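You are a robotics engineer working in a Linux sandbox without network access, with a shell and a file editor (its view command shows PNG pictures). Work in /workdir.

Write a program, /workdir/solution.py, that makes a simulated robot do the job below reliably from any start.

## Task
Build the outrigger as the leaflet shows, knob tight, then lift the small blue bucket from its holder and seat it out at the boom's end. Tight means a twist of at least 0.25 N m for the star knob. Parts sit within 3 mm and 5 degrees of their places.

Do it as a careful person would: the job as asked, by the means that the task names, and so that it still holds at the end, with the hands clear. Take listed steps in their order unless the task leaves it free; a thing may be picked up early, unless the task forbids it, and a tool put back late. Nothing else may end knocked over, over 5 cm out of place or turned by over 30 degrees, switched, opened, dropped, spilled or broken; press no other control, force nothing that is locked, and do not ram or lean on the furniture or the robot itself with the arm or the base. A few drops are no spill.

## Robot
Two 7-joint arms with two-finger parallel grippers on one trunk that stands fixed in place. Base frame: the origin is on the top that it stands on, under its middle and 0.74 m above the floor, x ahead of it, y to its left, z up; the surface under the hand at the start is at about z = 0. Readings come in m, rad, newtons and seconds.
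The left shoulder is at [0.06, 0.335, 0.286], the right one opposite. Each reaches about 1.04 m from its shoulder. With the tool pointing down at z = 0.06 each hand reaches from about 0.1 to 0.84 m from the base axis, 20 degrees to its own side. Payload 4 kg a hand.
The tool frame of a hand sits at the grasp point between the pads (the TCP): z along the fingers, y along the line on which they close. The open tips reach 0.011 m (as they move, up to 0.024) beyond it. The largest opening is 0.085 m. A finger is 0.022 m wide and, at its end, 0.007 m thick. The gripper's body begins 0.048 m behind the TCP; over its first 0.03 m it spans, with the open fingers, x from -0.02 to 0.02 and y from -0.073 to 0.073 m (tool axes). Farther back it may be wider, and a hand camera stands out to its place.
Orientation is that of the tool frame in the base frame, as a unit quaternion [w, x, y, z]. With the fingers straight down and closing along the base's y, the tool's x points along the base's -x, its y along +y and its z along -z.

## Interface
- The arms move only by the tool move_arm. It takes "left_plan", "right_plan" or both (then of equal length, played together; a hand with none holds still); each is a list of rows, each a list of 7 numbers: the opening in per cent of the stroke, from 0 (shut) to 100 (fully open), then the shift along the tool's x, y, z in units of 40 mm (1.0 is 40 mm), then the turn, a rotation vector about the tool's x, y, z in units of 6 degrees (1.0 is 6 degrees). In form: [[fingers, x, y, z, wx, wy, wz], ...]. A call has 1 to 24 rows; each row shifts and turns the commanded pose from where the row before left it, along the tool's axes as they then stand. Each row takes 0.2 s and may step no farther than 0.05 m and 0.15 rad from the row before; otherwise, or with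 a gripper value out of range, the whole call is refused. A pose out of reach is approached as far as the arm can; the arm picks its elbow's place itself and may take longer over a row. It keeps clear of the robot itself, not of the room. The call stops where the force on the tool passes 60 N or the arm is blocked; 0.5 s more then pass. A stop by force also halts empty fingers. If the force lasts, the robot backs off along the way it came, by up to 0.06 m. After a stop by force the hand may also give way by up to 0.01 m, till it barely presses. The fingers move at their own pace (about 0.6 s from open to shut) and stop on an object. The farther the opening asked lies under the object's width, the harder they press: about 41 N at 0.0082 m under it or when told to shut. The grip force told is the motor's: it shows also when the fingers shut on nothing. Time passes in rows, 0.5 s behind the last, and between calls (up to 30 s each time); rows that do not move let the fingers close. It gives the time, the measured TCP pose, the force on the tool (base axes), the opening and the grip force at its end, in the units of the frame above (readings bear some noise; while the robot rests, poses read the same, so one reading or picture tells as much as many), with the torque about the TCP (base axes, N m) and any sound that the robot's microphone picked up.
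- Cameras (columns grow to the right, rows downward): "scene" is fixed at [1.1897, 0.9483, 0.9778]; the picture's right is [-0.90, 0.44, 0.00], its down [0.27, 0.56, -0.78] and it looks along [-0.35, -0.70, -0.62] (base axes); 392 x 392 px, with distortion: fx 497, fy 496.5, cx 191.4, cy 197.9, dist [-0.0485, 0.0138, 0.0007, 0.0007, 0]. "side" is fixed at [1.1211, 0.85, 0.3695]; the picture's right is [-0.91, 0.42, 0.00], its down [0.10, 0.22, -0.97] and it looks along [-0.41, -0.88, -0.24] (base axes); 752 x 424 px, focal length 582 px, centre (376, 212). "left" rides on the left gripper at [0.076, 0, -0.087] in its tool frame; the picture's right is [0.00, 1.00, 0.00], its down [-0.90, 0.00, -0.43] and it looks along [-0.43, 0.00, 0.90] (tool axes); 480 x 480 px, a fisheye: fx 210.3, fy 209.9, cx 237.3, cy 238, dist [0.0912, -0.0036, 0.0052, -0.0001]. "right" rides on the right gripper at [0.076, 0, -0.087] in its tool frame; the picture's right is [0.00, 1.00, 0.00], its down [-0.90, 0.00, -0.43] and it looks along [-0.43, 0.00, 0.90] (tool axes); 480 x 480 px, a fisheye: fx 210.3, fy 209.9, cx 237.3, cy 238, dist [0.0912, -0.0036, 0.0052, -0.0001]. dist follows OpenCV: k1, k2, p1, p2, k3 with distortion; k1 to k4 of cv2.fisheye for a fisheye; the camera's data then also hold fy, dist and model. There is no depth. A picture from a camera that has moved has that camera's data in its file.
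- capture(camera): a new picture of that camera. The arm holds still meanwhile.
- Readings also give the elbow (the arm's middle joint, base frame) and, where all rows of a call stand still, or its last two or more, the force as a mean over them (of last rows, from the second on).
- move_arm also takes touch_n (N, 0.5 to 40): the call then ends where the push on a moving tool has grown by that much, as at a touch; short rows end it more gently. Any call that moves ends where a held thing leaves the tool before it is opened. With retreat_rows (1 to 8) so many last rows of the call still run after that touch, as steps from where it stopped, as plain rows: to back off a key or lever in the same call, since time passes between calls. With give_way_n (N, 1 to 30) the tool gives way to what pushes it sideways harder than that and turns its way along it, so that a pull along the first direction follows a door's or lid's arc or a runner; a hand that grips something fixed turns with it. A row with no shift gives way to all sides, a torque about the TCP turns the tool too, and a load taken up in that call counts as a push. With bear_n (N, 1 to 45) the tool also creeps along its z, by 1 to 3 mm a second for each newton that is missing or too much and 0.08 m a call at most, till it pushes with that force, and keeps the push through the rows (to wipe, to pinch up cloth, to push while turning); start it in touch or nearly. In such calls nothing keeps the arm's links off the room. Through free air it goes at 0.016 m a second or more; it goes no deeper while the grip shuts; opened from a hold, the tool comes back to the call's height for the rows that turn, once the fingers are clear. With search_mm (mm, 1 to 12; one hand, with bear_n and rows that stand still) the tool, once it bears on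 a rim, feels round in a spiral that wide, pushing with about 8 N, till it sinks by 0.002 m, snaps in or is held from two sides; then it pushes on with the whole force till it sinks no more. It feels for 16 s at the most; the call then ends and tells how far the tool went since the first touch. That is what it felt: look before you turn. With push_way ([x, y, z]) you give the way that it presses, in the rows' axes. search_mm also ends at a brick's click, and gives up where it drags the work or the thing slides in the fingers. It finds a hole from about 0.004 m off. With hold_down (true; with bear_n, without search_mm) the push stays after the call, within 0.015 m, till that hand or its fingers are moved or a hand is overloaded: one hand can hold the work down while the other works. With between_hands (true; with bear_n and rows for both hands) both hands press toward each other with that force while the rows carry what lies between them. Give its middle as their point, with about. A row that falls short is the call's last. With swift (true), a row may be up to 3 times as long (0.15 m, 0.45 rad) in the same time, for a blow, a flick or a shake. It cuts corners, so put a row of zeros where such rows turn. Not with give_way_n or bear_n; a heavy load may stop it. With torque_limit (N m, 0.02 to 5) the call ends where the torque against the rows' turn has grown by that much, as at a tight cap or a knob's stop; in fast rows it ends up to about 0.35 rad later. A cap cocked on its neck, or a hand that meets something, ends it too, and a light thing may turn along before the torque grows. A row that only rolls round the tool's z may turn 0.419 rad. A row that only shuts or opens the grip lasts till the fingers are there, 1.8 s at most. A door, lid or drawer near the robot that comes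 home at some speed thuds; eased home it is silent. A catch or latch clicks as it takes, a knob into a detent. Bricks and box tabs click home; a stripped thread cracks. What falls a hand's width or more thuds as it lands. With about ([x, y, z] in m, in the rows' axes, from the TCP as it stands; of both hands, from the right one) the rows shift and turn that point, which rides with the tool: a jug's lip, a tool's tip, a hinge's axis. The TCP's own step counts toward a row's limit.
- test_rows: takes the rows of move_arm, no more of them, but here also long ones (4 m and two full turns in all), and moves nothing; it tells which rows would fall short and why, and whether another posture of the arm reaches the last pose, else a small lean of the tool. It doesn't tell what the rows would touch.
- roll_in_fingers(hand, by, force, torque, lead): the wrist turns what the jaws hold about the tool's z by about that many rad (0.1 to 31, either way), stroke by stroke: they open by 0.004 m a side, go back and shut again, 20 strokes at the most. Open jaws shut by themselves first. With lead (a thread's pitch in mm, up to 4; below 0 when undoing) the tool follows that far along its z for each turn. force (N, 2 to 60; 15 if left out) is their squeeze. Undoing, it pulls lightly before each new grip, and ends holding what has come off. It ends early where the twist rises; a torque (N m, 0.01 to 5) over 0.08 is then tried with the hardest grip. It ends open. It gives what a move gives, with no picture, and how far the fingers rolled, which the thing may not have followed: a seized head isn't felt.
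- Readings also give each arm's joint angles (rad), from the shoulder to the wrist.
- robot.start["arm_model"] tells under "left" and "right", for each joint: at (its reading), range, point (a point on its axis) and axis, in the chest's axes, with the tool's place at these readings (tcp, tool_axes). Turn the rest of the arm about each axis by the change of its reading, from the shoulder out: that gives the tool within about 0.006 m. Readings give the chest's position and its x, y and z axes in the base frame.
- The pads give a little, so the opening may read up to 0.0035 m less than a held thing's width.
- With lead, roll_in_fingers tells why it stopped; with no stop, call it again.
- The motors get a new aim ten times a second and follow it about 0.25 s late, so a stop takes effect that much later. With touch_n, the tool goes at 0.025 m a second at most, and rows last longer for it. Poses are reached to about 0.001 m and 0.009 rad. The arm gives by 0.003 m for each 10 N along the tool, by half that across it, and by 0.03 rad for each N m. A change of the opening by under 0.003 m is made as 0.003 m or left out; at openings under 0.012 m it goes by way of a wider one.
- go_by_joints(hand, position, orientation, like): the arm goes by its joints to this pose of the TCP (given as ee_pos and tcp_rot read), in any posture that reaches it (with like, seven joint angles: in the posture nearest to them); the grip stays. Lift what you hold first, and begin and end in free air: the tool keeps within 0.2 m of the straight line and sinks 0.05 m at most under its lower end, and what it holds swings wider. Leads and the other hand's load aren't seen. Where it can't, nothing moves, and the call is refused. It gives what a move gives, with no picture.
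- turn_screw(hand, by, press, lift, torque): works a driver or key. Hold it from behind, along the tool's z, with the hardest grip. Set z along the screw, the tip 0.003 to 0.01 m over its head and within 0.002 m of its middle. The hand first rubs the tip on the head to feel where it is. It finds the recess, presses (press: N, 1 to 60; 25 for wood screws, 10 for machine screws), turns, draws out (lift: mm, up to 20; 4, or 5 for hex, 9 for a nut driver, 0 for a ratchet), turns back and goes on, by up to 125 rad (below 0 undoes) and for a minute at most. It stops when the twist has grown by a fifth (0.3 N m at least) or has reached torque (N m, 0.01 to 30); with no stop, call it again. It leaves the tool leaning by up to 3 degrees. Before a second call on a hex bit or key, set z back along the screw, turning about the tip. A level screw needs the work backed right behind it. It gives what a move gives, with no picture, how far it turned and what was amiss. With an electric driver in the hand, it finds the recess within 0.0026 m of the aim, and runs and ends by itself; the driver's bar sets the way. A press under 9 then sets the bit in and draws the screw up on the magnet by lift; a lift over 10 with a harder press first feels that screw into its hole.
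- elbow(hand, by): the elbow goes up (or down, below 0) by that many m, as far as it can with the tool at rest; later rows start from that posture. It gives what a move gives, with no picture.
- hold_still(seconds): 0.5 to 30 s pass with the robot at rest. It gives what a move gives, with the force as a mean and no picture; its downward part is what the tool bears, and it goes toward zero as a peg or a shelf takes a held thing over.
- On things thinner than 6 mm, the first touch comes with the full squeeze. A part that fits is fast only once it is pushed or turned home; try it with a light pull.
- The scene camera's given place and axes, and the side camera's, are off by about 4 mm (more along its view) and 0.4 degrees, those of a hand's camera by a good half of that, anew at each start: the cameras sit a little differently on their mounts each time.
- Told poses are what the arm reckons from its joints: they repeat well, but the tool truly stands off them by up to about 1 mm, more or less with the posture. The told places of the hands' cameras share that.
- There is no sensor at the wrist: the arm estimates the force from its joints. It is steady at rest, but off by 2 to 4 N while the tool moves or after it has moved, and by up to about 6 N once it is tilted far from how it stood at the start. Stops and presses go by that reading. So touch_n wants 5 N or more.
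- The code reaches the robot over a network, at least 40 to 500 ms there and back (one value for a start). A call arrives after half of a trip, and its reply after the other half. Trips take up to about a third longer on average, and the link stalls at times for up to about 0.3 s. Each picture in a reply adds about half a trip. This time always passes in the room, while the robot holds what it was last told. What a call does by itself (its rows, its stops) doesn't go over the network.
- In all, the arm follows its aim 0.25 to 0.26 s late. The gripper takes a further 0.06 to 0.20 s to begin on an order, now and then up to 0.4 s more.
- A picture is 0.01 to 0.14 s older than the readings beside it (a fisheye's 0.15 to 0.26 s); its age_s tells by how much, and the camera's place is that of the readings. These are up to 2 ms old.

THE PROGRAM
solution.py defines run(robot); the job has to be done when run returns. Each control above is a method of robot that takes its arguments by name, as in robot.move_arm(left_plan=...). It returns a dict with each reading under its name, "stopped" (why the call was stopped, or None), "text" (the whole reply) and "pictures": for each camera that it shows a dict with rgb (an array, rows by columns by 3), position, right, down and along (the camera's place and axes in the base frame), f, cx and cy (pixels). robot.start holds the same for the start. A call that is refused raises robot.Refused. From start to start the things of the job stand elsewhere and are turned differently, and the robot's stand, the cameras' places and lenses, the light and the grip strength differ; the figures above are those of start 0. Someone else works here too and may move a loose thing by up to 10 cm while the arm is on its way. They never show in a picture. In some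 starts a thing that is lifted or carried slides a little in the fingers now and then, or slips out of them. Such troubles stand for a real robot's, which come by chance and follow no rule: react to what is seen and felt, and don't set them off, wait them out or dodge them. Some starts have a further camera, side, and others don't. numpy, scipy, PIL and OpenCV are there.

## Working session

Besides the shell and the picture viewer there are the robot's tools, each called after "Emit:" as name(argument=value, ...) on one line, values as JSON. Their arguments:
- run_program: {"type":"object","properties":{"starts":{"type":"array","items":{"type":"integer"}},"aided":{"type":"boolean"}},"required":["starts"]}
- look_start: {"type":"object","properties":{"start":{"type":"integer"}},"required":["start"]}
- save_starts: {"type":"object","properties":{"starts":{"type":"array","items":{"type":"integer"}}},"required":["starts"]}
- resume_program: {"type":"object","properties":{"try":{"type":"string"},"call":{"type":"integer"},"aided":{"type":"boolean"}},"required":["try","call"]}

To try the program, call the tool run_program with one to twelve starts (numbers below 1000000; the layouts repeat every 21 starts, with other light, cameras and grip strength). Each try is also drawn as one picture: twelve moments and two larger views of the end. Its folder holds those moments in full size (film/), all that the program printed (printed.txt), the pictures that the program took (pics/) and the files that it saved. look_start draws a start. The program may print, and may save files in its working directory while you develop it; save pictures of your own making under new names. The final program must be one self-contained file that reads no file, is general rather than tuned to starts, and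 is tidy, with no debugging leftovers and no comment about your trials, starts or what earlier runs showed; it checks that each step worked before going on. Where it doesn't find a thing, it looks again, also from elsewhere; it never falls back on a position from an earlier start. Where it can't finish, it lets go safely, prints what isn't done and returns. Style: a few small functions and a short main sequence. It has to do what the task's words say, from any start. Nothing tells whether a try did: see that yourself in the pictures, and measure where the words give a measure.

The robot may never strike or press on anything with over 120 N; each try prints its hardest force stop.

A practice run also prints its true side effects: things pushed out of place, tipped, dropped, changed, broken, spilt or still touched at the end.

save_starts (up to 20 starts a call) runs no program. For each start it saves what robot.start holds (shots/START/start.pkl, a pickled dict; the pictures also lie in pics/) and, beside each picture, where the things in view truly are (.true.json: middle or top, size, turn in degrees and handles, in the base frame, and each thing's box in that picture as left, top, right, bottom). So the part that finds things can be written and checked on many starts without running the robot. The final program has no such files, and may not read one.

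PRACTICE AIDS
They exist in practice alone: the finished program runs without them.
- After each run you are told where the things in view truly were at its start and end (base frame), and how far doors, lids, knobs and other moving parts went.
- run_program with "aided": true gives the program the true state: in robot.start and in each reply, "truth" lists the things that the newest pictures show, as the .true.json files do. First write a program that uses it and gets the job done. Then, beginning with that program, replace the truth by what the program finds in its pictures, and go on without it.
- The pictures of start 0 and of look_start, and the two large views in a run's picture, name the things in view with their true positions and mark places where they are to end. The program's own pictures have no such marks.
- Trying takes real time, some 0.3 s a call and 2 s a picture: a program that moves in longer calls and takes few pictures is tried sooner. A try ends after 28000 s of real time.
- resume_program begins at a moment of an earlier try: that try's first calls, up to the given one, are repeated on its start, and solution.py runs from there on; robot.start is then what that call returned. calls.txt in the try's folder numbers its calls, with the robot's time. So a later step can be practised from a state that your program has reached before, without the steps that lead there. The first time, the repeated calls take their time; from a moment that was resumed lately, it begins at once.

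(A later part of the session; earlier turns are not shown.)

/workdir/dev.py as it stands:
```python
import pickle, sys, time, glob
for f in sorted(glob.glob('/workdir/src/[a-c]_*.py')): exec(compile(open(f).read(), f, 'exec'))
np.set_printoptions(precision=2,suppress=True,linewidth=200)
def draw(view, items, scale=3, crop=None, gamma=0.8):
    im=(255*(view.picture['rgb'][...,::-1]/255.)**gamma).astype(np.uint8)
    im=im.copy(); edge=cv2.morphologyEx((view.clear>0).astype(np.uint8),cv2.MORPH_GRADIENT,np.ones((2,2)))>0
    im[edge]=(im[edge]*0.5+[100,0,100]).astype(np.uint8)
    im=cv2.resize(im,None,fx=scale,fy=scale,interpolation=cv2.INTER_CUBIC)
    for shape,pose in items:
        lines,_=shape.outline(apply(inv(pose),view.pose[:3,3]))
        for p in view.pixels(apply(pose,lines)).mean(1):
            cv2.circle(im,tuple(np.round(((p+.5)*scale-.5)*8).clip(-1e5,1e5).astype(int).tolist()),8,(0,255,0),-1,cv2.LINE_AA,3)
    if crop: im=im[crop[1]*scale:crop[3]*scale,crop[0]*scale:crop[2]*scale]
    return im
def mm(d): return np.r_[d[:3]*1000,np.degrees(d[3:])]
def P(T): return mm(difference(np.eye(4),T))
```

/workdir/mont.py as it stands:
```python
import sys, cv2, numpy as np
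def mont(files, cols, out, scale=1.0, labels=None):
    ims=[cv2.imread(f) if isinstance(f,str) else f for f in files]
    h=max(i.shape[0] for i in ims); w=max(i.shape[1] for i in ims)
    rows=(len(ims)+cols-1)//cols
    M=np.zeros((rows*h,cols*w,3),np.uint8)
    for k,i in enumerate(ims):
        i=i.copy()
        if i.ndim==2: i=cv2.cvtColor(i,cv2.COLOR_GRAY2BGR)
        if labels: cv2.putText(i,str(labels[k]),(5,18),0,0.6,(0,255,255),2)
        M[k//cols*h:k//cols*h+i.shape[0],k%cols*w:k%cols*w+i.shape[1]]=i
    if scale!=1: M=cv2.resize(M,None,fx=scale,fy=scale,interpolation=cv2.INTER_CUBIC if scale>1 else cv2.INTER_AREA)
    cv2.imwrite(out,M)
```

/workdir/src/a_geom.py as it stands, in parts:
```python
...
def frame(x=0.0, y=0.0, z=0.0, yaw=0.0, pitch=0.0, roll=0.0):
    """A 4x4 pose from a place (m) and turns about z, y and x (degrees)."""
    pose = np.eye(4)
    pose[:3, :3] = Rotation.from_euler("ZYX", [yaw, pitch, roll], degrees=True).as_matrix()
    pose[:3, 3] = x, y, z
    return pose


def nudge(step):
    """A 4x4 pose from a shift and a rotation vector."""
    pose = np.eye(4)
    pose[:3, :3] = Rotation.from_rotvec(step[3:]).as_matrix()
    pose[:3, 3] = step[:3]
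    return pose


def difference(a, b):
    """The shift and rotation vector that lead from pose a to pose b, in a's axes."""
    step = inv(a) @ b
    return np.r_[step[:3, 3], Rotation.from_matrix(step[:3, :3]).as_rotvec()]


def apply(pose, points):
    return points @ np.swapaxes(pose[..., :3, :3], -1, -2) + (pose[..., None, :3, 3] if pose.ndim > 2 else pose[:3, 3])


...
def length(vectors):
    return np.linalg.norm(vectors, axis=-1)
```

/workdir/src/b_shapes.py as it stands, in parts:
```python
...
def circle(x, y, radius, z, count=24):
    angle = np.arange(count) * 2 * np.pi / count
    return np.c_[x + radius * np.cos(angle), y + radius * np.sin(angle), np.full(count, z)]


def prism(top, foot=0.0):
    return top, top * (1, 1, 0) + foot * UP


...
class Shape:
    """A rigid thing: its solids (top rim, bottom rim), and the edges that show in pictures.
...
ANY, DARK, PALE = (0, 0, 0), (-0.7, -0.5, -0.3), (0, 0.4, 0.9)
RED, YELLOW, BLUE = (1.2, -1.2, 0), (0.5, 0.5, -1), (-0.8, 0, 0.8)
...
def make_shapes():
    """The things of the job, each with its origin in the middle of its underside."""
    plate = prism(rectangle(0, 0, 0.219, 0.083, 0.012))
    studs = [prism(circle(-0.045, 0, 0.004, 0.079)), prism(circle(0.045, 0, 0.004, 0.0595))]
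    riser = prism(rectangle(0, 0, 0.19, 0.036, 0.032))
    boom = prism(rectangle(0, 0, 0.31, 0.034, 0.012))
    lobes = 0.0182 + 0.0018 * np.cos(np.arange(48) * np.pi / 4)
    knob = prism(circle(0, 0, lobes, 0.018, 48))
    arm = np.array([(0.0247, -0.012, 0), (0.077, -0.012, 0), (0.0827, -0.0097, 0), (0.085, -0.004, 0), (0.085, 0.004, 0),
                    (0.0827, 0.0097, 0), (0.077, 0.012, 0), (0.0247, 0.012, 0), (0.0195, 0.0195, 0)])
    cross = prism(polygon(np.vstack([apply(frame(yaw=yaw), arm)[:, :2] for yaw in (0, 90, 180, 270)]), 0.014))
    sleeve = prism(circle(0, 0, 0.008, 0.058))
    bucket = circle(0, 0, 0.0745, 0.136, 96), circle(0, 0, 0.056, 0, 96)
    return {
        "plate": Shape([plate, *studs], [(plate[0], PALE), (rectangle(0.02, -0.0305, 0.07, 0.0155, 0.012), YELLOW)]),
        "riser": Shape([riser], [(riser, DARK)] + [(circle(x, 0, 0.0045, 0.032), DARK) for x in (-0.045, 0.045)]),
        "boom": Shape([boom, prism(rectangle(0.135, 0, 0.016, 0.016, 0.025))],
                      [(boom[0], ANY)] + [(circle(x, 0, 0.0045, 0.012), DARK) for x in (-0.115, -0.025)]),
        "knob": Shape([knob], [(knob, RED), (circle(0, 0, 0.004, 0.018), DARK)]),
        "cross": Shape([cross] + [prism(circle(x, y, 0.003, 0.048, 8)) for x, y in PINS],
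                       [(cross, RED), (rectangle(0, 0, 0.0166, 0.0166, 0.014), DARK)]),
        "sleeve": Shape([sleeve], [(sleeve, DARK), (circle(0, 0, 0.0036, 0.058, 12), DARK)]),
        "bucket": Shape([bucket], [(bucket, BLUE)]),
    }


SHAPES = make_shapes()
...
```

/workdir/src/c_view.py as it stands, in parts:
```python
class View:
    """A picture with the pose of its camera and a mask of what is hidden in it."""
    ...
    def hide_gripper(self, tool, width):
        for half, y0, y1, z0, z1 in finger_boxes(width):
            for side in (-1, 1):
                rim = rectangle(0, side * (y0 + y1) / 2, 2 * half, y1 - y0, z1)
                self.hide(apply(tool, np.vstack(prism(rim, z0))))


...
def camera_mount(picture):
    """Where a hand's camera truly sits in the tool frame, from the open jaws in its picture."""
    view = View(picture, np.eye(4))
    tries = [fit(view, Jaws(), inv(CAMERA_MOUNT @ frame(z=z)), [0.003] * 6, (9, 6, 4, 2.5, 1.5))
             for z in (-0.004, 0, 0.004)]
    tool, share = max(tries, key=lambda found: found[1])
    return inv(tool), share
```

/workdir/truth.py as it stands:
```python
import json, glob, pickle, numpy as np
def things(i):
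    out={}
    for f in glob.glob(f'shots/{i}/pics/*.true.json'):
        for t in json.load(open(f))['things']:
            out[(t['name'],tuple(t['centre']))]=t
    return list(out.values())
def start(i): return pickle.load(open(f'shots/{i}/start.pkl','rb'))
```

View /workdir/start0/pics/000_scene.png

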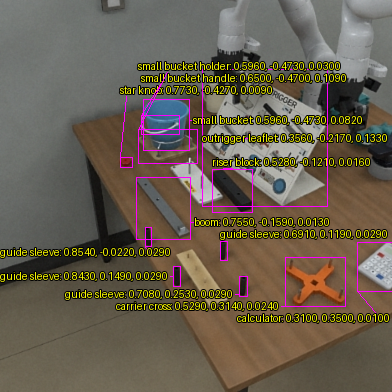

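View /workdir/v/scenes.png

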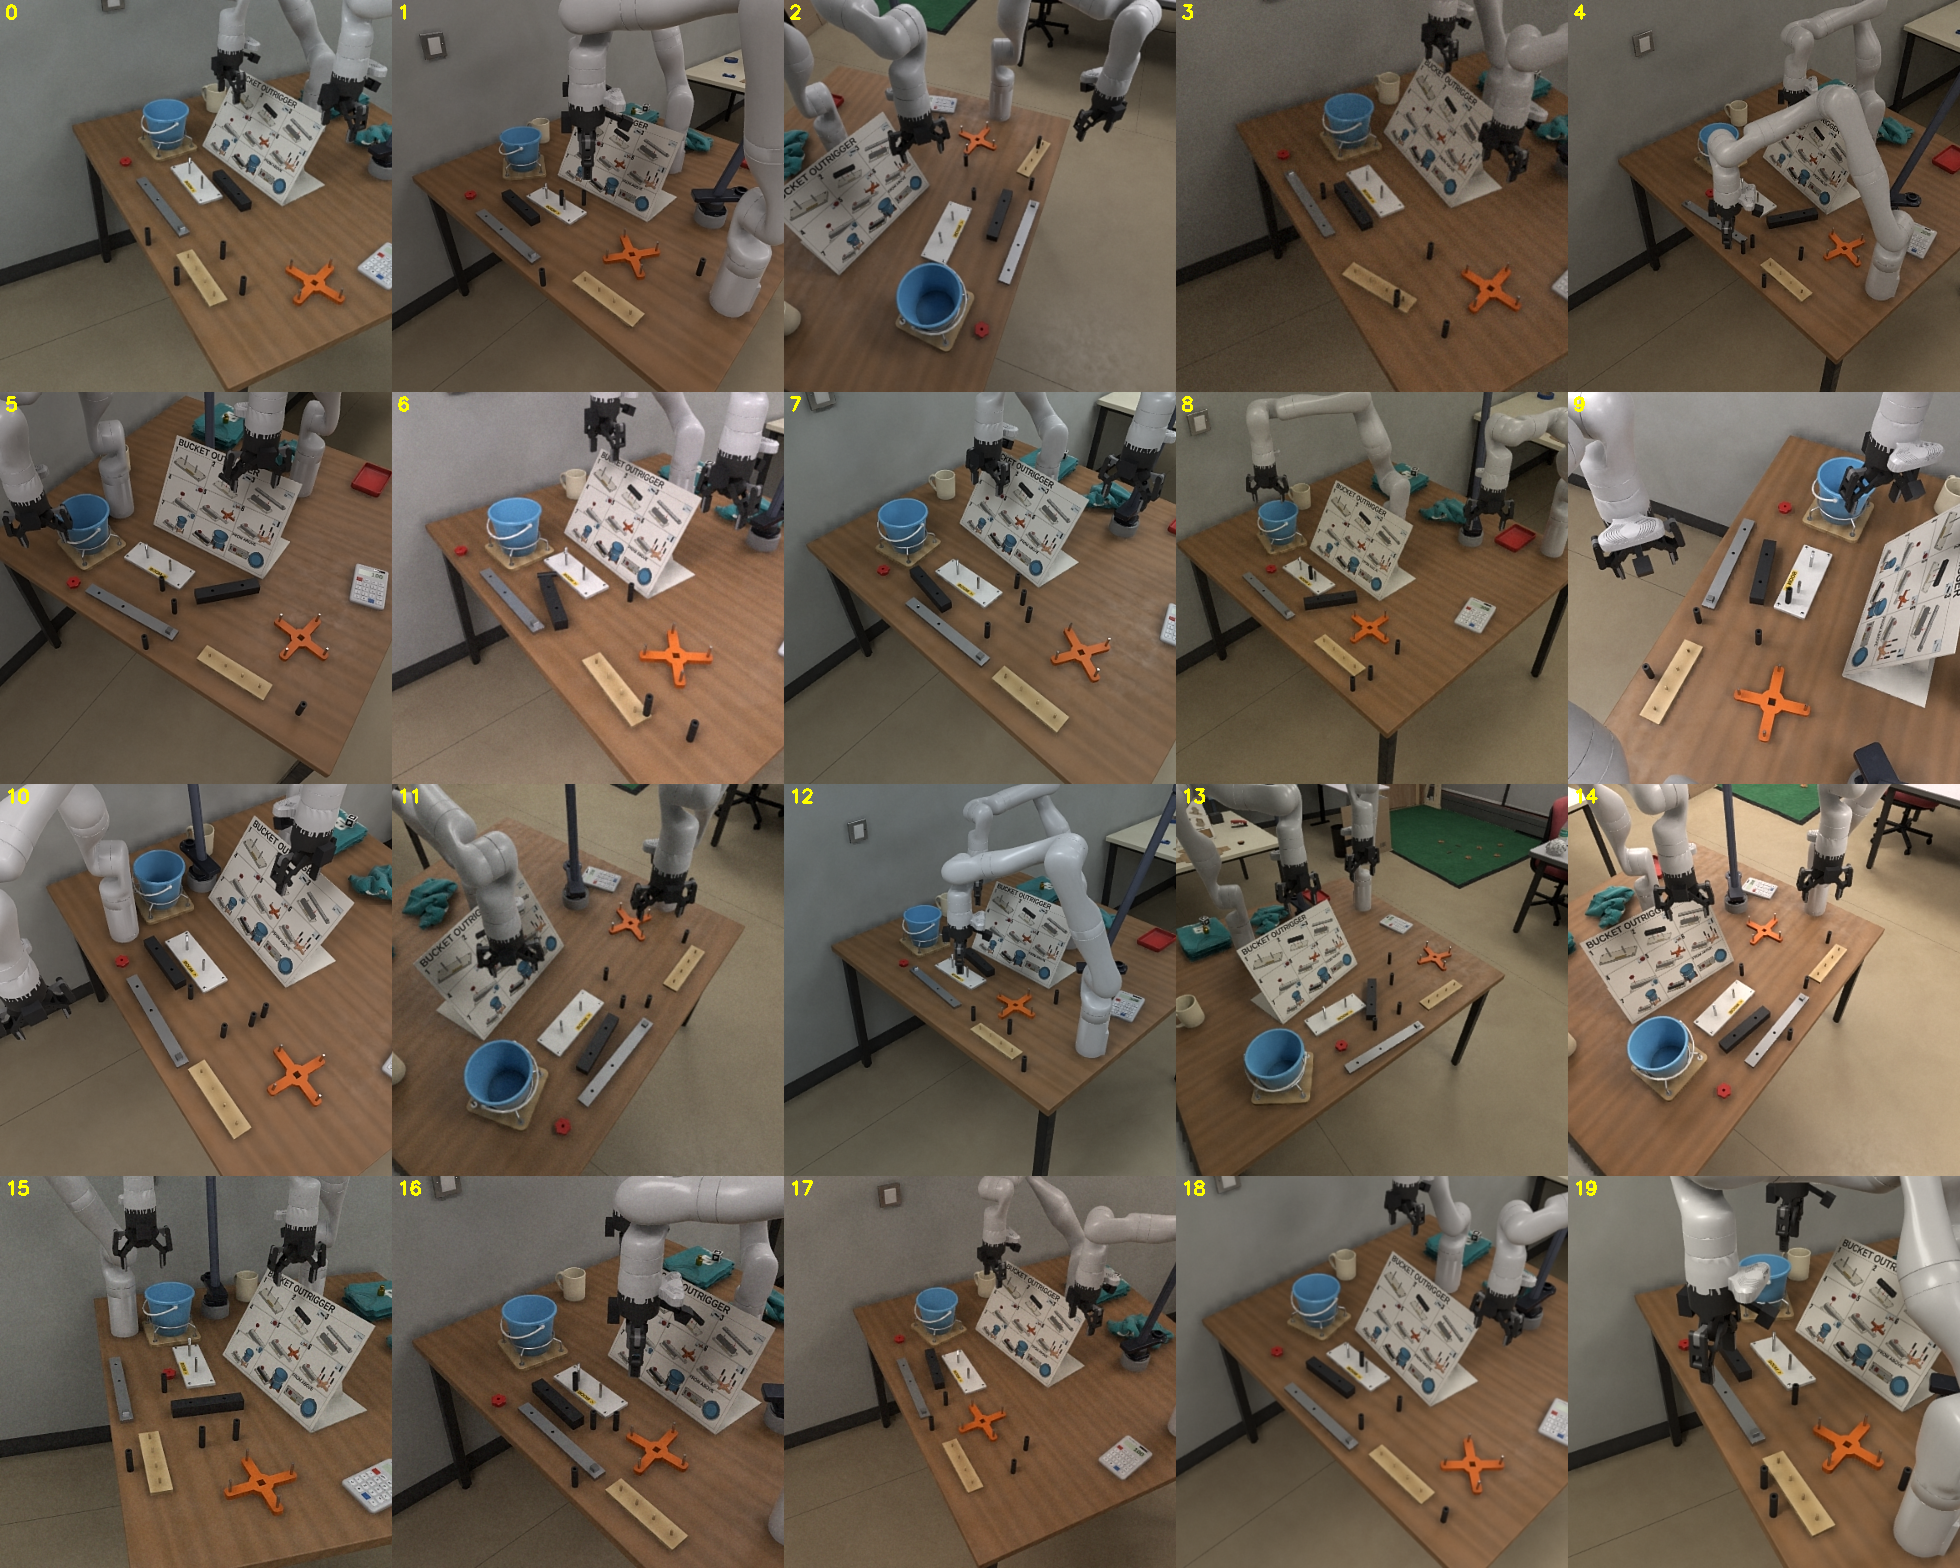

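```bash
cd /workdir && cat t7.py; cat > t8.py <<'E'
from dev import *
from mont import mont
S=pickle.load(open('runs/006_start0/right.pkl','rb'))
ims=[]
for k in (17,18,19,20):
    im=S[k]['pic']['rgb'][...,::-1]; print(k,S[k]['tag'],S[k]['pose'][0])
    ims.append(cv2.resize(im,None,fx=2,fy=2,interpolation=cv2.INTER_CUBIC))
mont(ims,2,'v/a.png',0.8)
E
python t8.py
```

```text
from dev import *
from truth import *
from mont import mont
X=np.load('gripX2.npy'); k=0; D=[]; sh=[]
t=time.time()
for i in range(40):
    for h in ('left','right'):
        M,s=camera_mount(start(i)['pictures'][h]); D.append(mm(difference(CAMERA_MOUNT@nudge(X[k]),M))); sh.append(s); k+=1
D=np.array(D); print(D.mean(0),D.std(0),abs(D).max(0),np.sort(sh)[:5],np.mean(sh),time.time()-t)
def view(s,M):
    T=np.eye(4); T[:3,3],T[:3,:3]=s['pose']; v=View(s['pic'],T@M); v.hide_gripper(T,s['width']); return v
S=pickle.load(open('runs/006_start0/right.pkl','rb')); L=pickle.load(open('runs/007_start0/left.pkl','rb'))
A=np.array([mm(difference(CAMERA_MOUNT,camera_mount(s['pic'])[0])) for s in S]); print('same camera',A.mean(0),A.std(0))
MR=camera_mount(start(0)['pictures']['right'])[0]; ML=camera_mount(start(0)['pictures']['left'])[0]
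ims=[]
for name,T0,shots,M in [('plate',frame(.6075,-.2205,0,90),[S[i] for i in (2,4,7,8,10,12)],MR),('riser',frame(.528,-.121,0,89.3),[S[i] for i in (4,6,7,8,9,11,12,13)],MR),
   ('boom',frame(.755,-.159,0,92.6),S[14:17],MR),('knob',frame(.773,-.427,0,-78),[S[17],S[19]],MR),('bucket',frame(.596,-.473,.014,93),S[18:21]+[S[1]],MR),
   ('cross',frame(.529,.314,0,21),L[0:6:2],ML),('sleeve',frame(.708,.253,0),L[1:6:2],ML)]:
    for s in shots:
        v=view(s,M)
        T,q=fit(v,SHAPES[name],T0,[.005,.005,.0001,1e-4,1e-4,.05]); T2,q2=fit(v,SHAPES[name],T,[.005]*3+[.02]*3)
        print(name,mm(difference(T0,T))[[0,1,5]],round(q,2),mm(difference(T0,T2)),round(q2,2))
        if s is shots[0] and name not in ('riser',): ims.append(draw(v,[(SHAPES[name],T)],2,(80,20,400,340)))
mont(ims,3,'v/a.png')
17 knob [ 0.79 -0.43  0.04]
18 bucket [ 0.63 -0.47  0.22]
19 bucket [ 0.63 -0.47  0.22]
20 bucket [ 0.66 -0.47  0.2 ]
```

View /workdir/v/a.png

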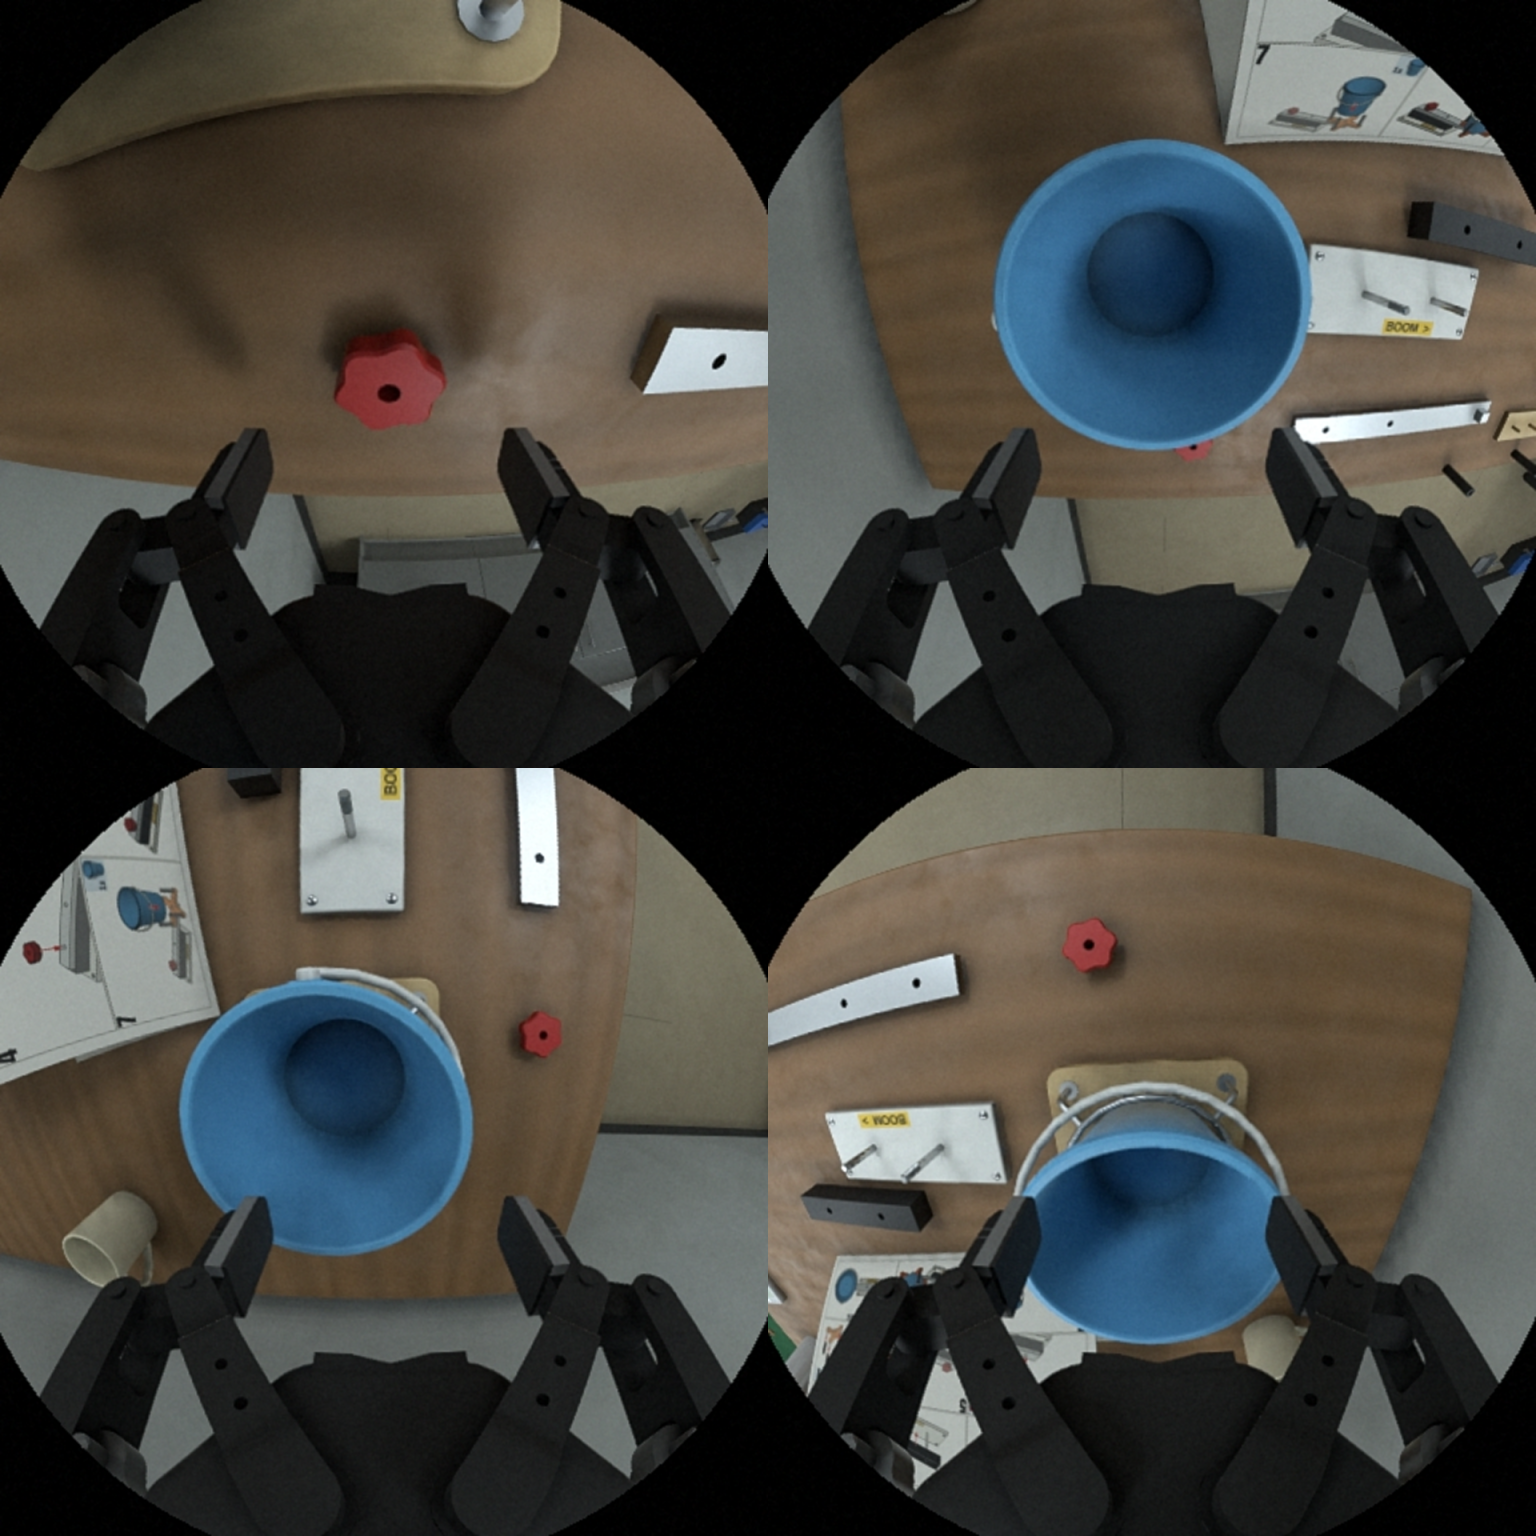

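```bash
cd /workdir && cat > t8.py <<'E'
from dev import *
from truth import *
from mont import mont
S=pickle.load(open('runs/006_start0/right.pkl','rb'))
M=camera_mount(start(0)['pictures']['right'])[0]
def view(s):
    T=np.eye(4); T[:3,3],T[:3,:3]=s['pose']; v=View(s['pic'],T@M); v.hide_gripper(T,s['width']); return v
T0=frame(.596,-.473,.014,93)
for r in (0.077,0.078,0.079,0.080):
    sh=Shape([],[(circle(0,0,r,0.136,96),BLUE)])
    print(r,[ (mm(difference(T0,(f:=fit(view(S[k]),sh,T0,[.005]*3+[1e-4]*3))[0]))[:3].round(1).tolist(),round(f[1],2)) for k in (18,19,20,1)])
for r in (0.054,0.056,0.058,0.060):
    sh=Shape([],[(circle(0,0,r,0.003,96),DARK)])
    print(r,[ (mm(difference(T0,(f:=fit(view(S[k]),sh,T0,[.005]*3+[1e-4]*3))[0]))[:3].round(1).tolist(),round(f[1],2)) for k in (18,19)])
T0=frame(.773,-.427,0,-78)
ims=[]
for foot in (0,0.003,0.006,0.008):
  for a,b in ((0.0182,0.0018),(0.0185,0.0015)):
    top=circle(0,0,a+b*np.cos(np.arange(48)*np.pi/4),0.018,48)
    sh=Shape([],[(prism(top,foot),RED),(circle(0,0,0.004,0.018),DARK)])
    out=[]
    for k in (17,19,20):
        v=view(S[k]); T,q=fit(v,sh,T0,[.005]*3+[1e-4,1e-4,.1]); out.append((mm(difference(T0,T))[[0,1,2,5]].round(1).tolist(),round(q,2)))
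        if k==17 and b==0.0018: ims.append(draw(v,[(sh,T)],6,(195,195,295,280)))
    print(foot,a,out)
im=cv2.resize(S[19]['pic']['rgb'][20:100,20:100][...,::-1],None,fx=6,fy=6)
mont(ims,2,'v/a.png')
E
python t8.py
```

```text
0.077 [([1.3, 0.5, 3.7], np.float64(1.0)), ([3.7, -2.1, 3.9], np.float64(0.98)), ([1.2, -7.0, 3.3], np.float64(0.6)), ([14.9, -3.5, 7.5], np.float64(0.6))]
0.078 [([1.3, 0.0, 1.7], np.float64(1.0)), ([2.8, -1.6, 1.9], np.float64(0.98)), ([1.3, -5.3, 1.6], np.float64(0.53)), ([13.0, -3.5, 6.1], np.float64(0.6))]
0.079 [([1.4, -0.5, -0.3], np.float64(1.0)), ([1.9, -1.2, -0.1], np.float64(0.98)), ([1.5, -3.8, 0.1], np.float64(0.57)), ([11.2, -3.7, 4.9], np.float64(0.6))]
0.08 [([1.3, -1.0, -2.2], np.float64(1.0)), ([1.0, -0.8, -2.1], np.float64(0.98)), ([1.4, -1.7, -1.8], np.float64(0.66)), ([9.3, -3.8, 3.5], np.float64(0.62))]
0.054 [([1.2, -1.1, 0.5], np.float64(0.96)), ([1.0, -0.8, -0.2], np.float64(0.91))]
0.056 [([1.3, -2.6, -10.0], np.float64(0.96)), ([-1.6, 0.4, -10.6], np.float64(0.91))]
0.058 [([1.3, -4.1, -20.3], np.float64(0.95)), ([-4.3, 1.6, -20.9], np.float64(0.9))]
0.06 [([1.4, -5.6, -30.6], np.float64(0.96)), ([-6.9, 2.9, -31.2], np.float64(0.89))]
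0 0.0182 [([-1.0, -0.7, 1.0, 1.7], np.float64(0.61)), ([-0.9, 0.2, 1.6, 1.1], np.float64(0.69)), ([-0.3, -0.1, 4.6, -0.3], np.float64(0.82))]
0 0.0185 [([-0.8, 0.9, -1.0, 1.6], np.float64(0.61)), ([-0.3, 1.2, -1.0, 0.6], np.float64(0.75)), ([-0.5, 0.1, 2.5, -0.2], np.float64(0.81))]
0.003 0.0182 [([-0.9, -0.3, 0.6, 1.6], np.float64(0.61)), ([-1.0, -0.0, 2.0, 1.3], np.float64(0.74)), ([-0.3, -0.3, 5.0, -0.1], np.float64(0.86))]
0.003 0.0185 [([-0.7, 1.0, -1.0, 1.2], np.float64(0.62)), ([-0.1, 1.8, -2.0, 0.3], np.float64(0.82)), ([-0.6, 0.1, 2.5, -0.2], np.float64(0.85))]
0.006 0.0182 [([-1.2, -1.4, 1.6, 0.5], np.float64(0.85)), ([-1.3, -0.7, 3.2, 0.7], np.float64(0.82)), ([-0.3, -0.3, 5.1, -0.0], np.float64(0.92))]
0.006 0.0185 [([-1.1, -0.4, 0.3, 0.5], np.float64(0.8)), ([-0.7, 0.4, 0.5, 0.5], np.float64(0.86)), ([-0.5, 0.1, 2.7, -0.2], np.float64(0.92))]
0.008 0.0182 [([-1.5, -2.6, 2.6, 0.5], np.float64(0.65)), ([-1.7, -1.5, 4.7, 1.3], np.float64(0.85)), ([-0.1, -0.6, 6.4, 0.1], np.float64(0.94))]
0.008 0.0185 [([-1.4, -1.9, 1.5, 0.8], np.float64(0.64)), ([-1.4, -0.8, 2.9, 1.4], np.float64(0.86)), ([-0.6, 0.0, 2.8, 0.1], np.float64(0.95))]
```

View /workdir/v/a.png

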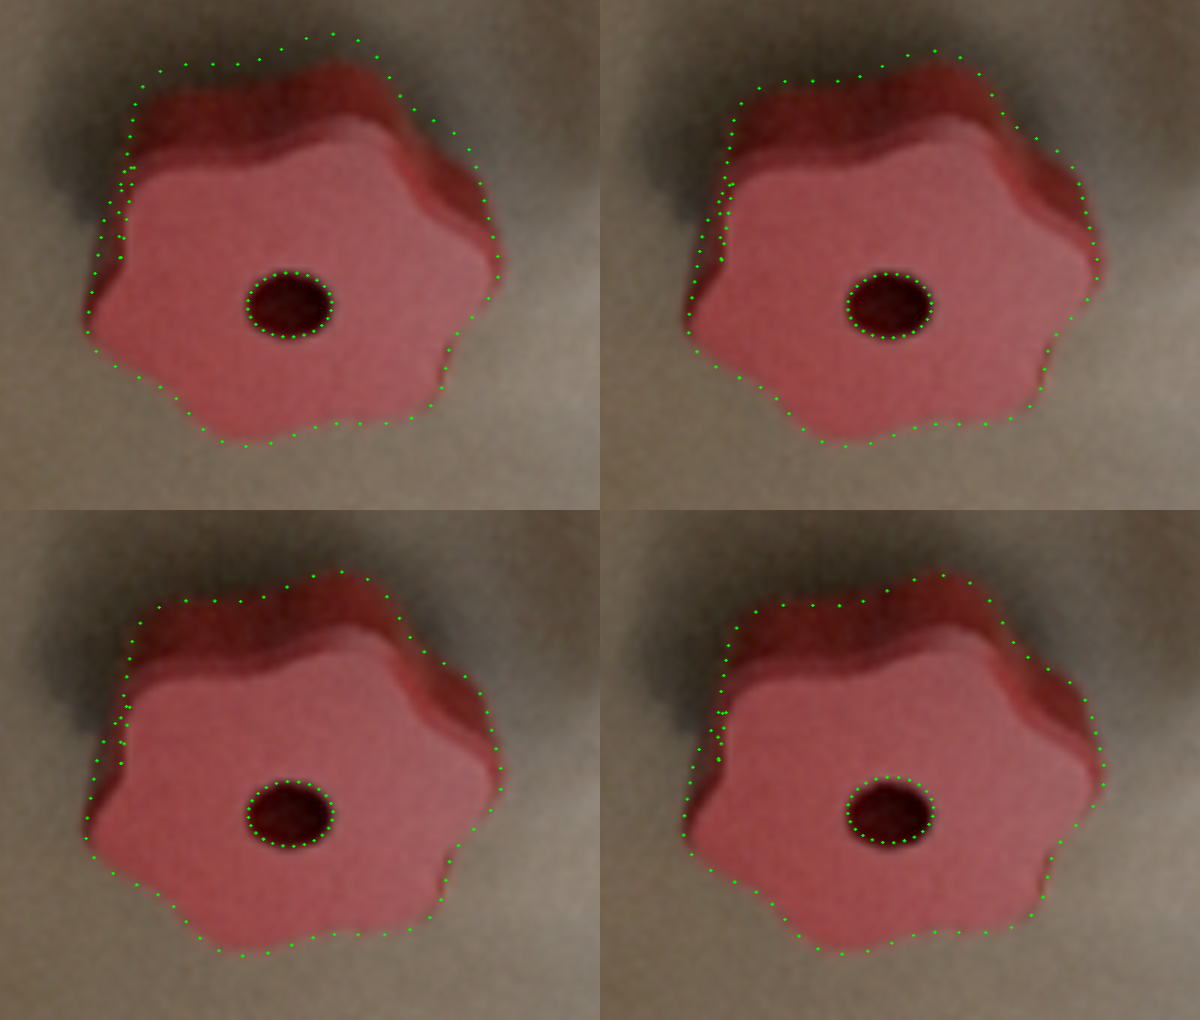

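```bash
cd /workdir && python - <<'E'
s=open('src/b_shapes.py').read()
s=s.replace('''    lobes = 0.0182 + 0.0018 * np.cos(np.arange(48) * np.pi / 4)
    knob = prism(circle(0, 0, lobes, 0.018, 48))''','''    lobes = 0.0173 + 0.0029 * abs(np.cos(np.arange(48) * np.pi / 8)) ** 3
    knob = prism(circle(0, 0, lobes, 0.017, 48), 0.005)''')
s=s.replace("circle(0, 0, 0.0745, 0.136, 96), circle(0, 0, 0.056, 0, 96)","circle(0, 0, 0.0793, 0.136, 96), circle(0, 0, 0.056, 0, 96)")
s=s.replace('''Shape([bucket], [(bucket, BLUE)])''','''Shape([bucket], [(bucket[0], BLUE), (circle(0, 0, 0.054, 0.003, 48), DARK)])''')
open('src/b_shapes.py','w').write(s)
E
cat > xarm.py <<'E'
import sys; sys.path.insert(0,'/workdir')
from dev import *
import os, json
def log(*a):
    with open('log.txt','a') as f: print(*a,file=f)
ROW=np.r_[[0.04]*3,[np.radians(6)]*3]
DOWN=frame(yaw=180,roll=180)
def between(a,b,share):
    return a@nudge(difference(a,b)*share)
class XArm:
    def __init__(s,robot,side,opening=100):
        s.robot,s.side,s.opening=robot,side,opening
        s.note(robot.start); s.n=0
        f=f'/workdir/mounts.pkl'; D=pickle.load(open(f,'rb')) if os.path.exists(f) else {}
        no=os.getcwd().split('start')[-1]
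        if (no,side) not in D: D[no,side]=camera_mount(robot.start['pictures'][side])[0]; pickle.dump(D,open(f,'wb'))
        s.mount=D[no,side]
    def note(s,r):
        s.r=r; w,x,y,z=r[s.side+'_tcp_rot']; s.tool=np.eye(4); s.tool[:3,:3]=Rotation.from_quat([x,y,z,w]).as_matrix(); s.tool[:3,3]=r[s.side+'_ee_pos']
        s.width=r[s.side+'_gripper_width']; s.force=np.array(r[s.side+'_force']); return r
    def say(s,tag=''):
        r=s.r; log(tag,'|',P(s.tool@inv(DOWN)),'w',s.width,'F',s.force,'M',r[s.side+'_moment'],'t',r['t'],'stop',r['stopped'],'q',r[s.side+'_joint angles'])
        extra=[l for l in r['text'].split('\n') if not l.startswith(('left','right','t:','chest'))]
        if extra: log('    TEXT',extra)
    def rows(s,rows,**how):
        return s.note(s.robot.move_arm(**{s.side+'_plan':[[float(x) for x in r] for r in rows]},**how))
    def go(s,target,step=0.04,tag='go',**how):
        d=difference(s.tool,target); n=int(max(1,np.ceil(length(d[:3])/step),np.ceil(length(d[3:])/0.13)))
        poses=[between(s.tool,target,k/n) for k in range(1,n+1)]
        for k in range(0,n,24):
            ps=poses[k:k+24]
            s.rows([[s.opening,*(difference(a,b)/ROW)] for a,b in zip([s.tool]+ps,ps)],**how)
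            if s.r['stopped']: break
        s.say(tag+' err '+str(mm(difference(target,s.tool))))
    def settle(s,target,n=3):
        for k in range(n):
            d=difference(s.tool,target)
            if length(d[:3])<0.0005 and length(d[3:])<0.005: break
            s.go(target,tag=' settle')
    def grip(s,g):
        s.opening=g; s.rows([[g,0,0,0,0,0,0]]); s.say(f'grip {g} gf {s.r[s.side+"_grip_force"]}')
    def look(s,tag=''):
        r=s.robot.capture(camera=s.side); pic=r['pictures'][s.side]
        v=View(pic,s.tool@s.mount); v.hide_gripper(s.tool,s.width); s.truth=r.get('truth')
        pickle.dump(dict(pic=pic,tool=s.tool,mount=s.mount,width=s.width,tag=tag,truth=s.truth),open(f'shot_{s.side}{s.n:02d}_{tag}.pkl','wb')); s.n+=1
        return v
def load(f):
    d=pickle.load(open(f,'rb')); v=View(d['pic'],d['tool']@d['mount']); v.hide_gripper(d['tool'],d['width']); v.d=d; return v
FLAT=[.004,.004,.0003,1e-3,1e-3,.05]; FREE=[.002]*3+[.03]*3
def hide(v,name,pose):
    for solid in SHAPES[name].solids: v.hide(apply(pose,np.vstack(solid)))
def lift(T,z): return frame(z=z)@T
def show(v,items,name): cv2.imwrite(name+'.png',draw(v,[(SHAPES[n],T) for n,T in items],2))
E
cat > solution.py <<'E'
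import sys; sys.path.insert(0, '/workdir')
from xarm import *
def run(robot):
    a = XArm(robot, 'right')
    plate = frame(.605,-.2195,0,90); riser = frame(.528,-.121,0,89.3)
    # camera on the +x side of the part (tool x along part +x): yaw-180
    def tool(part, x, z, yaw=180): return part @ frame(x,0,z,yaw) @ DOWN
    a.go(tool(plate,0,0.30))
    a.go(tool(plate,0,0.13)); v = a.look('plate')
    plate,q = fit(v,SHAPES['plate'],plate,FLAT); log('plate',P(plate),q)
    a.grip(70)
    a.go(tool(riser,0,0.13)); a.go(tool(riser,0,0.07)); v = a.look('riser')
    riser,q = fit(v,SHAPES['riser'],riser,FLAT); log('riser',P(riser),q)
    a.settle(tool(riser,0,0.07))
    a.go(tool(riser,0,0.03),touch_n=10); a.settle(tool(riser,0,0.03))
    a.grip(0); held = inv(a.tool)@riser
    a.go(lift(a.tool,0.09)); v = a.look('held')
    T,q = fit(v,SHAPES['riser'],a.tool@held,FREE); log('in hand',mm(difference(a.tool@held,T)),q); show(v,[('riser',T)],'held'); held = inv(a.tool)@T
    seat = plate@frame(z=0.012); goal = lift(seat,0.075)@inv(held)
    a.go(lift(goal,0.01)); a.go(goal); a.settle(goal)
    v = a.look('hover')
    T,q = fit(v,SHAPES['riser'],a.tool@held,FREE); log('in hand',mm(difference(a.tool@held,T)),q); held = inv(a.tool)@T
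    hide(v,'riser',T); p2,q = fit(v,SHAPES['plate'],plate,[.001,.001,.0005,.003,.003,.01]); log('plate again',mm(difference(plate,p2)),q); show(v,[('riser',T),('plate',p2)],'hover')
    seat = p2@frame(z=0.012); goal = lift(seat,0.072)@inv(held); a.settle(goal)
    a.go(lift(seat,-0.003)@inv(held),step=0.01,touch_n=8,tag='insert')
    log('riser rel seat',mm(difference(seat,a.tool@held)))
    v = a.look('inserted')
E
```

```text
(no output)
```

Emit:
run_program(starts=[0], aided=true)

```text
start 0: the program ran to its end; ended at 32 s after 28 calls; force stops 0; side effects: og riser is still touched; picture: runs/008_start0/film.png
truly, at the start (base frame, m): riser block middle [0.528, -0.121, 0.016], turned 89.0 degrees; boom middle [0.755, -0.159, 0.013], turned 93.0 degrees; carrier cross middle [0.529, 0.314, 0.024], turned -159.0 degrees; small bucket middle [0.596, -0.473, 0.082], turned 93.0 degrees; guide sleeve middle [0.854, -0.022, 0.029], turned -43.0 degrees; guide sleeve middle [0.843, 0.149, 0.029], turned -10.0 degrees; guide sleeve middle [0.691, 0.119, 0.029], turned -63.0 degrees; guide sleeve middle [0.708, 0.253, 0.029], turned -96.0 degrees; star knob middle [0.773, -0.427, 0.009], turned -78.0 degrees; outrigger leaflet middle [0.356, -0.217, 0.133], turned 99.0 degrees; small bucket handle middle [0.65, -0.47, 0.109], turned to -25.0 degrees (shut -25.0, open 205.0); small bucket holder middle [0.596, -0.473, 0.03], turned 93.0 degrees; calculator middle [0.31, 0.35, 0.01], turned 104.0 degrees
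truly, at the end (base frame, m): riser block middle [0.605, -0.22, 0.028], turned 90.0 degrees; boom middle [0.755, -0.159, 0.013], turned 93.0 degrees; carrier cross middle [0.529, 0.314, 0.024], turned -159.0 degrees; small bucket middle [0.596, -0.473, 0.082], turned 93.0 degrees; guide sleeve middle [0.854, -0.022, 0.029], turned -43.0 degrees; guide sleeve middle [0.843, 0.149, 0.029], turned -10.0 degrees; guide sleeve middle [0.691, 0.119, 0.029], turned -63.0 degrees; guide sleeve middle [0.708, 0.253, 0.029], turned -96.0 degrees; star knob middle [0.773, -0.427, 0.009], turned -78.0 degrees; outrigger leaflet middle [0.356, -0.217, 0.133], turned 99.0 degrees; small bucket holder middle [0.596, -0.473, 0.03], turned 93.0 degrees; small bucket handle middle [0.65, -0.47, 0.109], turned to -25.0 degrees (shut -25.0, open 205.0); calculator middle [0.31, 0.35, 0.01], turned 104.0 degrees; peg strip middle [0.78, 0.16, 0.013], turned 90.0 degrees
truly, parts that move: small bucket handle turns from -25 (shut) to 205 (open) degrees: -25 at the start, -25 to -25 on the way, -25 at the end
```

```bash
cd /workdir/runs/008_start0 && cut -c1-260 log.txt; python -c "
import sys; sys.path.insert(0,'/workdir')
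from mont import mont
mont(['held.png','hover.png'],2,'/workdir/v/a.png')"
```

```text
go err [-0.2   0.2   0.2   0.16 -0.    0.16] | [ 605.2  -219.7   299.8    -0.13    0.13  -90.16] w 0.0853 F [1.2 0.8 1.8] M [-0.14, 0.37, -0.03] t 3.3 stop None q [-0.051, 0.675, -0.548, 1.002, 0.33, 1.543, 1.166]
go err [ 0.6  -0.7   0.3   0.08 -0.08 -0.16] | [ 604.3  -218.9   129.7    -0.13    0.    -89.84] w 0.0853 F [ 0.  -0.2 -1.1] M [-0.07, 0.23, 0.03] t 4.9 stop None q [-0.063, 0.803, -0.494, 1.34, 0.393, 1.098, 1.091]
plate [ 604.77 -219.59   -0.51    0.03   -0.03   90.09] 0.9922480620155039
grip 70 gf 0.0 | [ 604.7  -219.3   130.     -0.13    0.    -89.84] w 0.06 F [ 0.7 -0.2 -1.2] M [-0.07, 0.33, 0.02] t 6.4 stop None q [-0.065, 0.801, -0.494, 1.34, 0.393, 1.098, 1.091]
go err [-0.   -0.3   0.7  -0.   -0.16  0.11] | [ 527.7  -121.    129.3    -0.13   -0.13  -90.81] w 0.06 F [0.  0.7 2.9] M [0.06, 0.13, 0.11] t 7.9 stop None q [0.115, 0.719, -0.515, 1.518, 0.394, 1.007, 0.82]
go err [ 1.11  0.79 -0.5   0.08  0.08 -0.05] | [ 528.8  -119.9    70.5    -0.      0.13  -90.65] w 0.06 F [0.9 1.4 1.2] M [-0.34, 0.21, -0.02] t 9.0 stop None q [0.14, 0.806, -0.471, 1.569, 0.44, 0.874, 0.787]
riser [ 527.7  -120.48   -0.25    0.     -0.     89.77] 0.9722222222222222
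 settle err [-0.82  0.3   0.05 -0.24  0.08  0.17] | [ 528.   -121.3    69.7     0.25   -0.13  -90.4 ] w 0.06 F [0.7 1.2 1.1] M [-0.29, 0.25, 0.09] t 10.1 stop None q [0.136, 0.803, -0.473, 1.58, 0.443, 0.864, 0.789]
 settle err [-0.22 -0.7   0.15 -0.24  0.08 -0.31] | [ 527.   -120.7    69.6     0.25   -0.13  -89.92] w 0.06 F [1.3 0.4 1.3] M [-0.08, 0.38, 0.12] t 10.9 stop None q [0.136, 0.803, -0.475, 1.581, 0.445, 0.864, 0.794]
 settle err [ 0.78 -0.1   0.25  0.32 -0.    0.09] | [ 527.6  -119.7    69.5    -0.25    0.25  -90.32] w 0.06 F [ 1.8 -0.5  1.4] M [0.14, 0.45, 0.03] t 11.8 stop None q [0.138, 0.808, -0.475, 1.569, 0.44, 0.876, 0.792]
go err [-0.42 -0.8  -0.35  0.32 -0.    0.09] | [ 526.9  -120.9    30.1    -0.25    0.25  -90.32] w 0.06 F [-0.8  0.4  0.3] M [-0.03, 0.17, 0.1] t 14.0 stop None q [0.155, 0.869, -0.44, 1.597, 0.473, 0.789, 0.768]
 settle err [ 0.09  1.   -0.15 -0.32  0.16 -0.07] | [ 528.7  -120.4    29.9     0.38   -0.13  -90.16] w 0.06 F [-1.7  1.4 -0.5] M [-0.15, 0.26, 0.24] t 14.9 stop None q [0.157, 0.866, -0.436, 1.602, 0.478, 0.775, 0.764]
 settle err [-0.12 -0.4  -0.75 -0.16 -0.16 -0.07] | [ 527.3  -120.6    30.5    -0.     -0.25  -90.16] w 0.06 F [-1.1  1.2  0.2] M [-0.22, 0.26, 0.04] t 15.8 stop None q [0.161, 0.866, -0.435, 1.6, 0.478, 0.784, 0.763]
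 settle err [-0.22  0.7  -0.65 -0.24 -0.08 -0.07] | [ 528.4  -120.7    30.4     0.13   -0.25  -90.16] w 0.0603 F [-1.1  1.7  1.7] M [-0.32, 0.24, 0.01] t 16.6 stop None q [0.161, 0.866, -0.435, 1.599, 0.478, 0.784, 0.763]
grip 0 gf 40.6 | [ 528.   -120.4    29.     -0.      0.13  -90.16] w 0.036 F [1.5 1.6 0.2] M [0.1, 0.21, -0.1] t 18.4 stop None q [0.157, 0.871, -0.438, 1.597, 0.475, 0.784, 0.768]
go err [-1.    0.3   0.3   0.24 -0.08  0.  ] | [ 528.3  -121.4   118.7    -0.25    0.25  -90.16] w 0.036 F [ 2.7  0.4 -3. ] M [-0.24, 0.66, 0.02] t 19.6 stop None q [0.117, 0.735, -0.506, 1.525, 0.398, 0.988, 0.831]
in hand [ 1.05 -0.35 -0.6  -0.13 -0.35 -0.15] 0.9634146341463414
go err [ 0.8  -0.2  -0.56 -0.38  0.23 -0.01] | [ 604.6  -219.6   126.9     0.13   -0.13  -89.68] w 0.036 F [ 1.4  0.4 -3.1] M [0.05, 0.34, 0.01] t 21.3 stop None q [-0.07, 0.805, -0.504, 1.349, 0.405, 1.087, 1.086]
go err [ 0.4  -0.4  -0.16  0.35 -0.17 -0.1 ] | [ 604.4  -220.    116.5    -0.76    0.13  -89.59] w 0.036 F [ 0.9  0.4 -2.1] M [-0.04, 0.34, -0.1] t 22.1 stop None q [-0.063, 0.824, -0.497, 1.346, 0.412, 1.084, 1.082]
 settle err [-1.2   0.29 -0.06 -0.22  0.07  0.31] | [ 605.1  -221.6   116.4    -0.13   -0.13  -90.  ] w 0.036 F [ 0.3  0.7 -2.4] M [-0.21, 0.25, -0.23] t 23.0 stop None q [-0.066, 0.819, -0.496, 1.356, 0.412, 1.068, 1.077]
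 settle err [ 0.6   0.1   0.14 -0.14 -0.01 -0.18] | [ 604.9  -219.8   116.2    -0.25   -0.13  -89.51] w 0.036 F [ 1.1  0.5 -2.4] M [-0.04, 0.4, -0.07] t 23.9 stop None q [-0.065, 0.822, -0.497, 1.354, 0.414, 1.073, 1.082]
 settle err [ 0.1   0.3   0.54 -0.14 -0.01 -0.18] | [ 605.1  -220.3   115.8    -0.25   -0.13  -89.51] w 0.036 F [ 1.5  0.7 -2.2] M [-0.05, 0.47, -0.08] t 24.7 stop None q [-0.065, 0.822, -0.497, 1.353, 0.414, 1.072, 1.084]
in hand [-0.03 -0.01 -0.05  0.04 -0.02 -0.  ] 0.9024390243902439
plate again [ 0.  0.  0.  0.  0. -0.] 0.0
 settle err [ 0.16 -0.07 -0.21 -0.1   0.01  0.31] | [ 604.7  -220.2   113.6    -0.25   -0.13  -90.  ] w 0.036 F [ 1.9 -0.7 -1.5] M [0.19, 0.54, -0.03] t 25.8 stop None q [-0.063, 0.824, -0.494, 1.356, 0.412, 1.066, 1.075]
 settle err [-0.34 -0.37 -0.21  0.39 -0.15 -0.01] | [ 604.4  -220.7   113.6    -0.76    0.13  -89.67] w 0.036 F [ 1.   0.4 -2. ] M [-0.07, 0.35, 0.02] t 26.8 stop None q [-0.063, 0.829, -0.494, 1.347, 0.412, 1.08, 1.082]
 settle err [ 0.06  0.33  0.29  0.14  0.26 -0.01] | [ 605.1  -220.3   113.1    -0.25    0.25  -89.68] w 0.036 F [ 1.3  0.1 -2.9] M [-0.11, 0.33, -0.01] t 27.9 stop None q [-0.066, 0.827, -0.497, 1.351, 0.41, 1.07, 1.084]
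insert err [-0.35  0.62 -2.21 -0.26  0.18 -0.01] | [ 605.4  -220.7    40.6    -0.     -0.13  -89.68] w 0.036 F [ 1.7 -0.5  3.4] M [0.19, 0.32, -0.03] t 31.6 stop None q [-0.047, 0.923, -0.45, 1.417, 0.459, 0.904, 1.044]
riser rel seat [-0.25 -0.76 -0.79 -0.26 -0.18  0.01]
```

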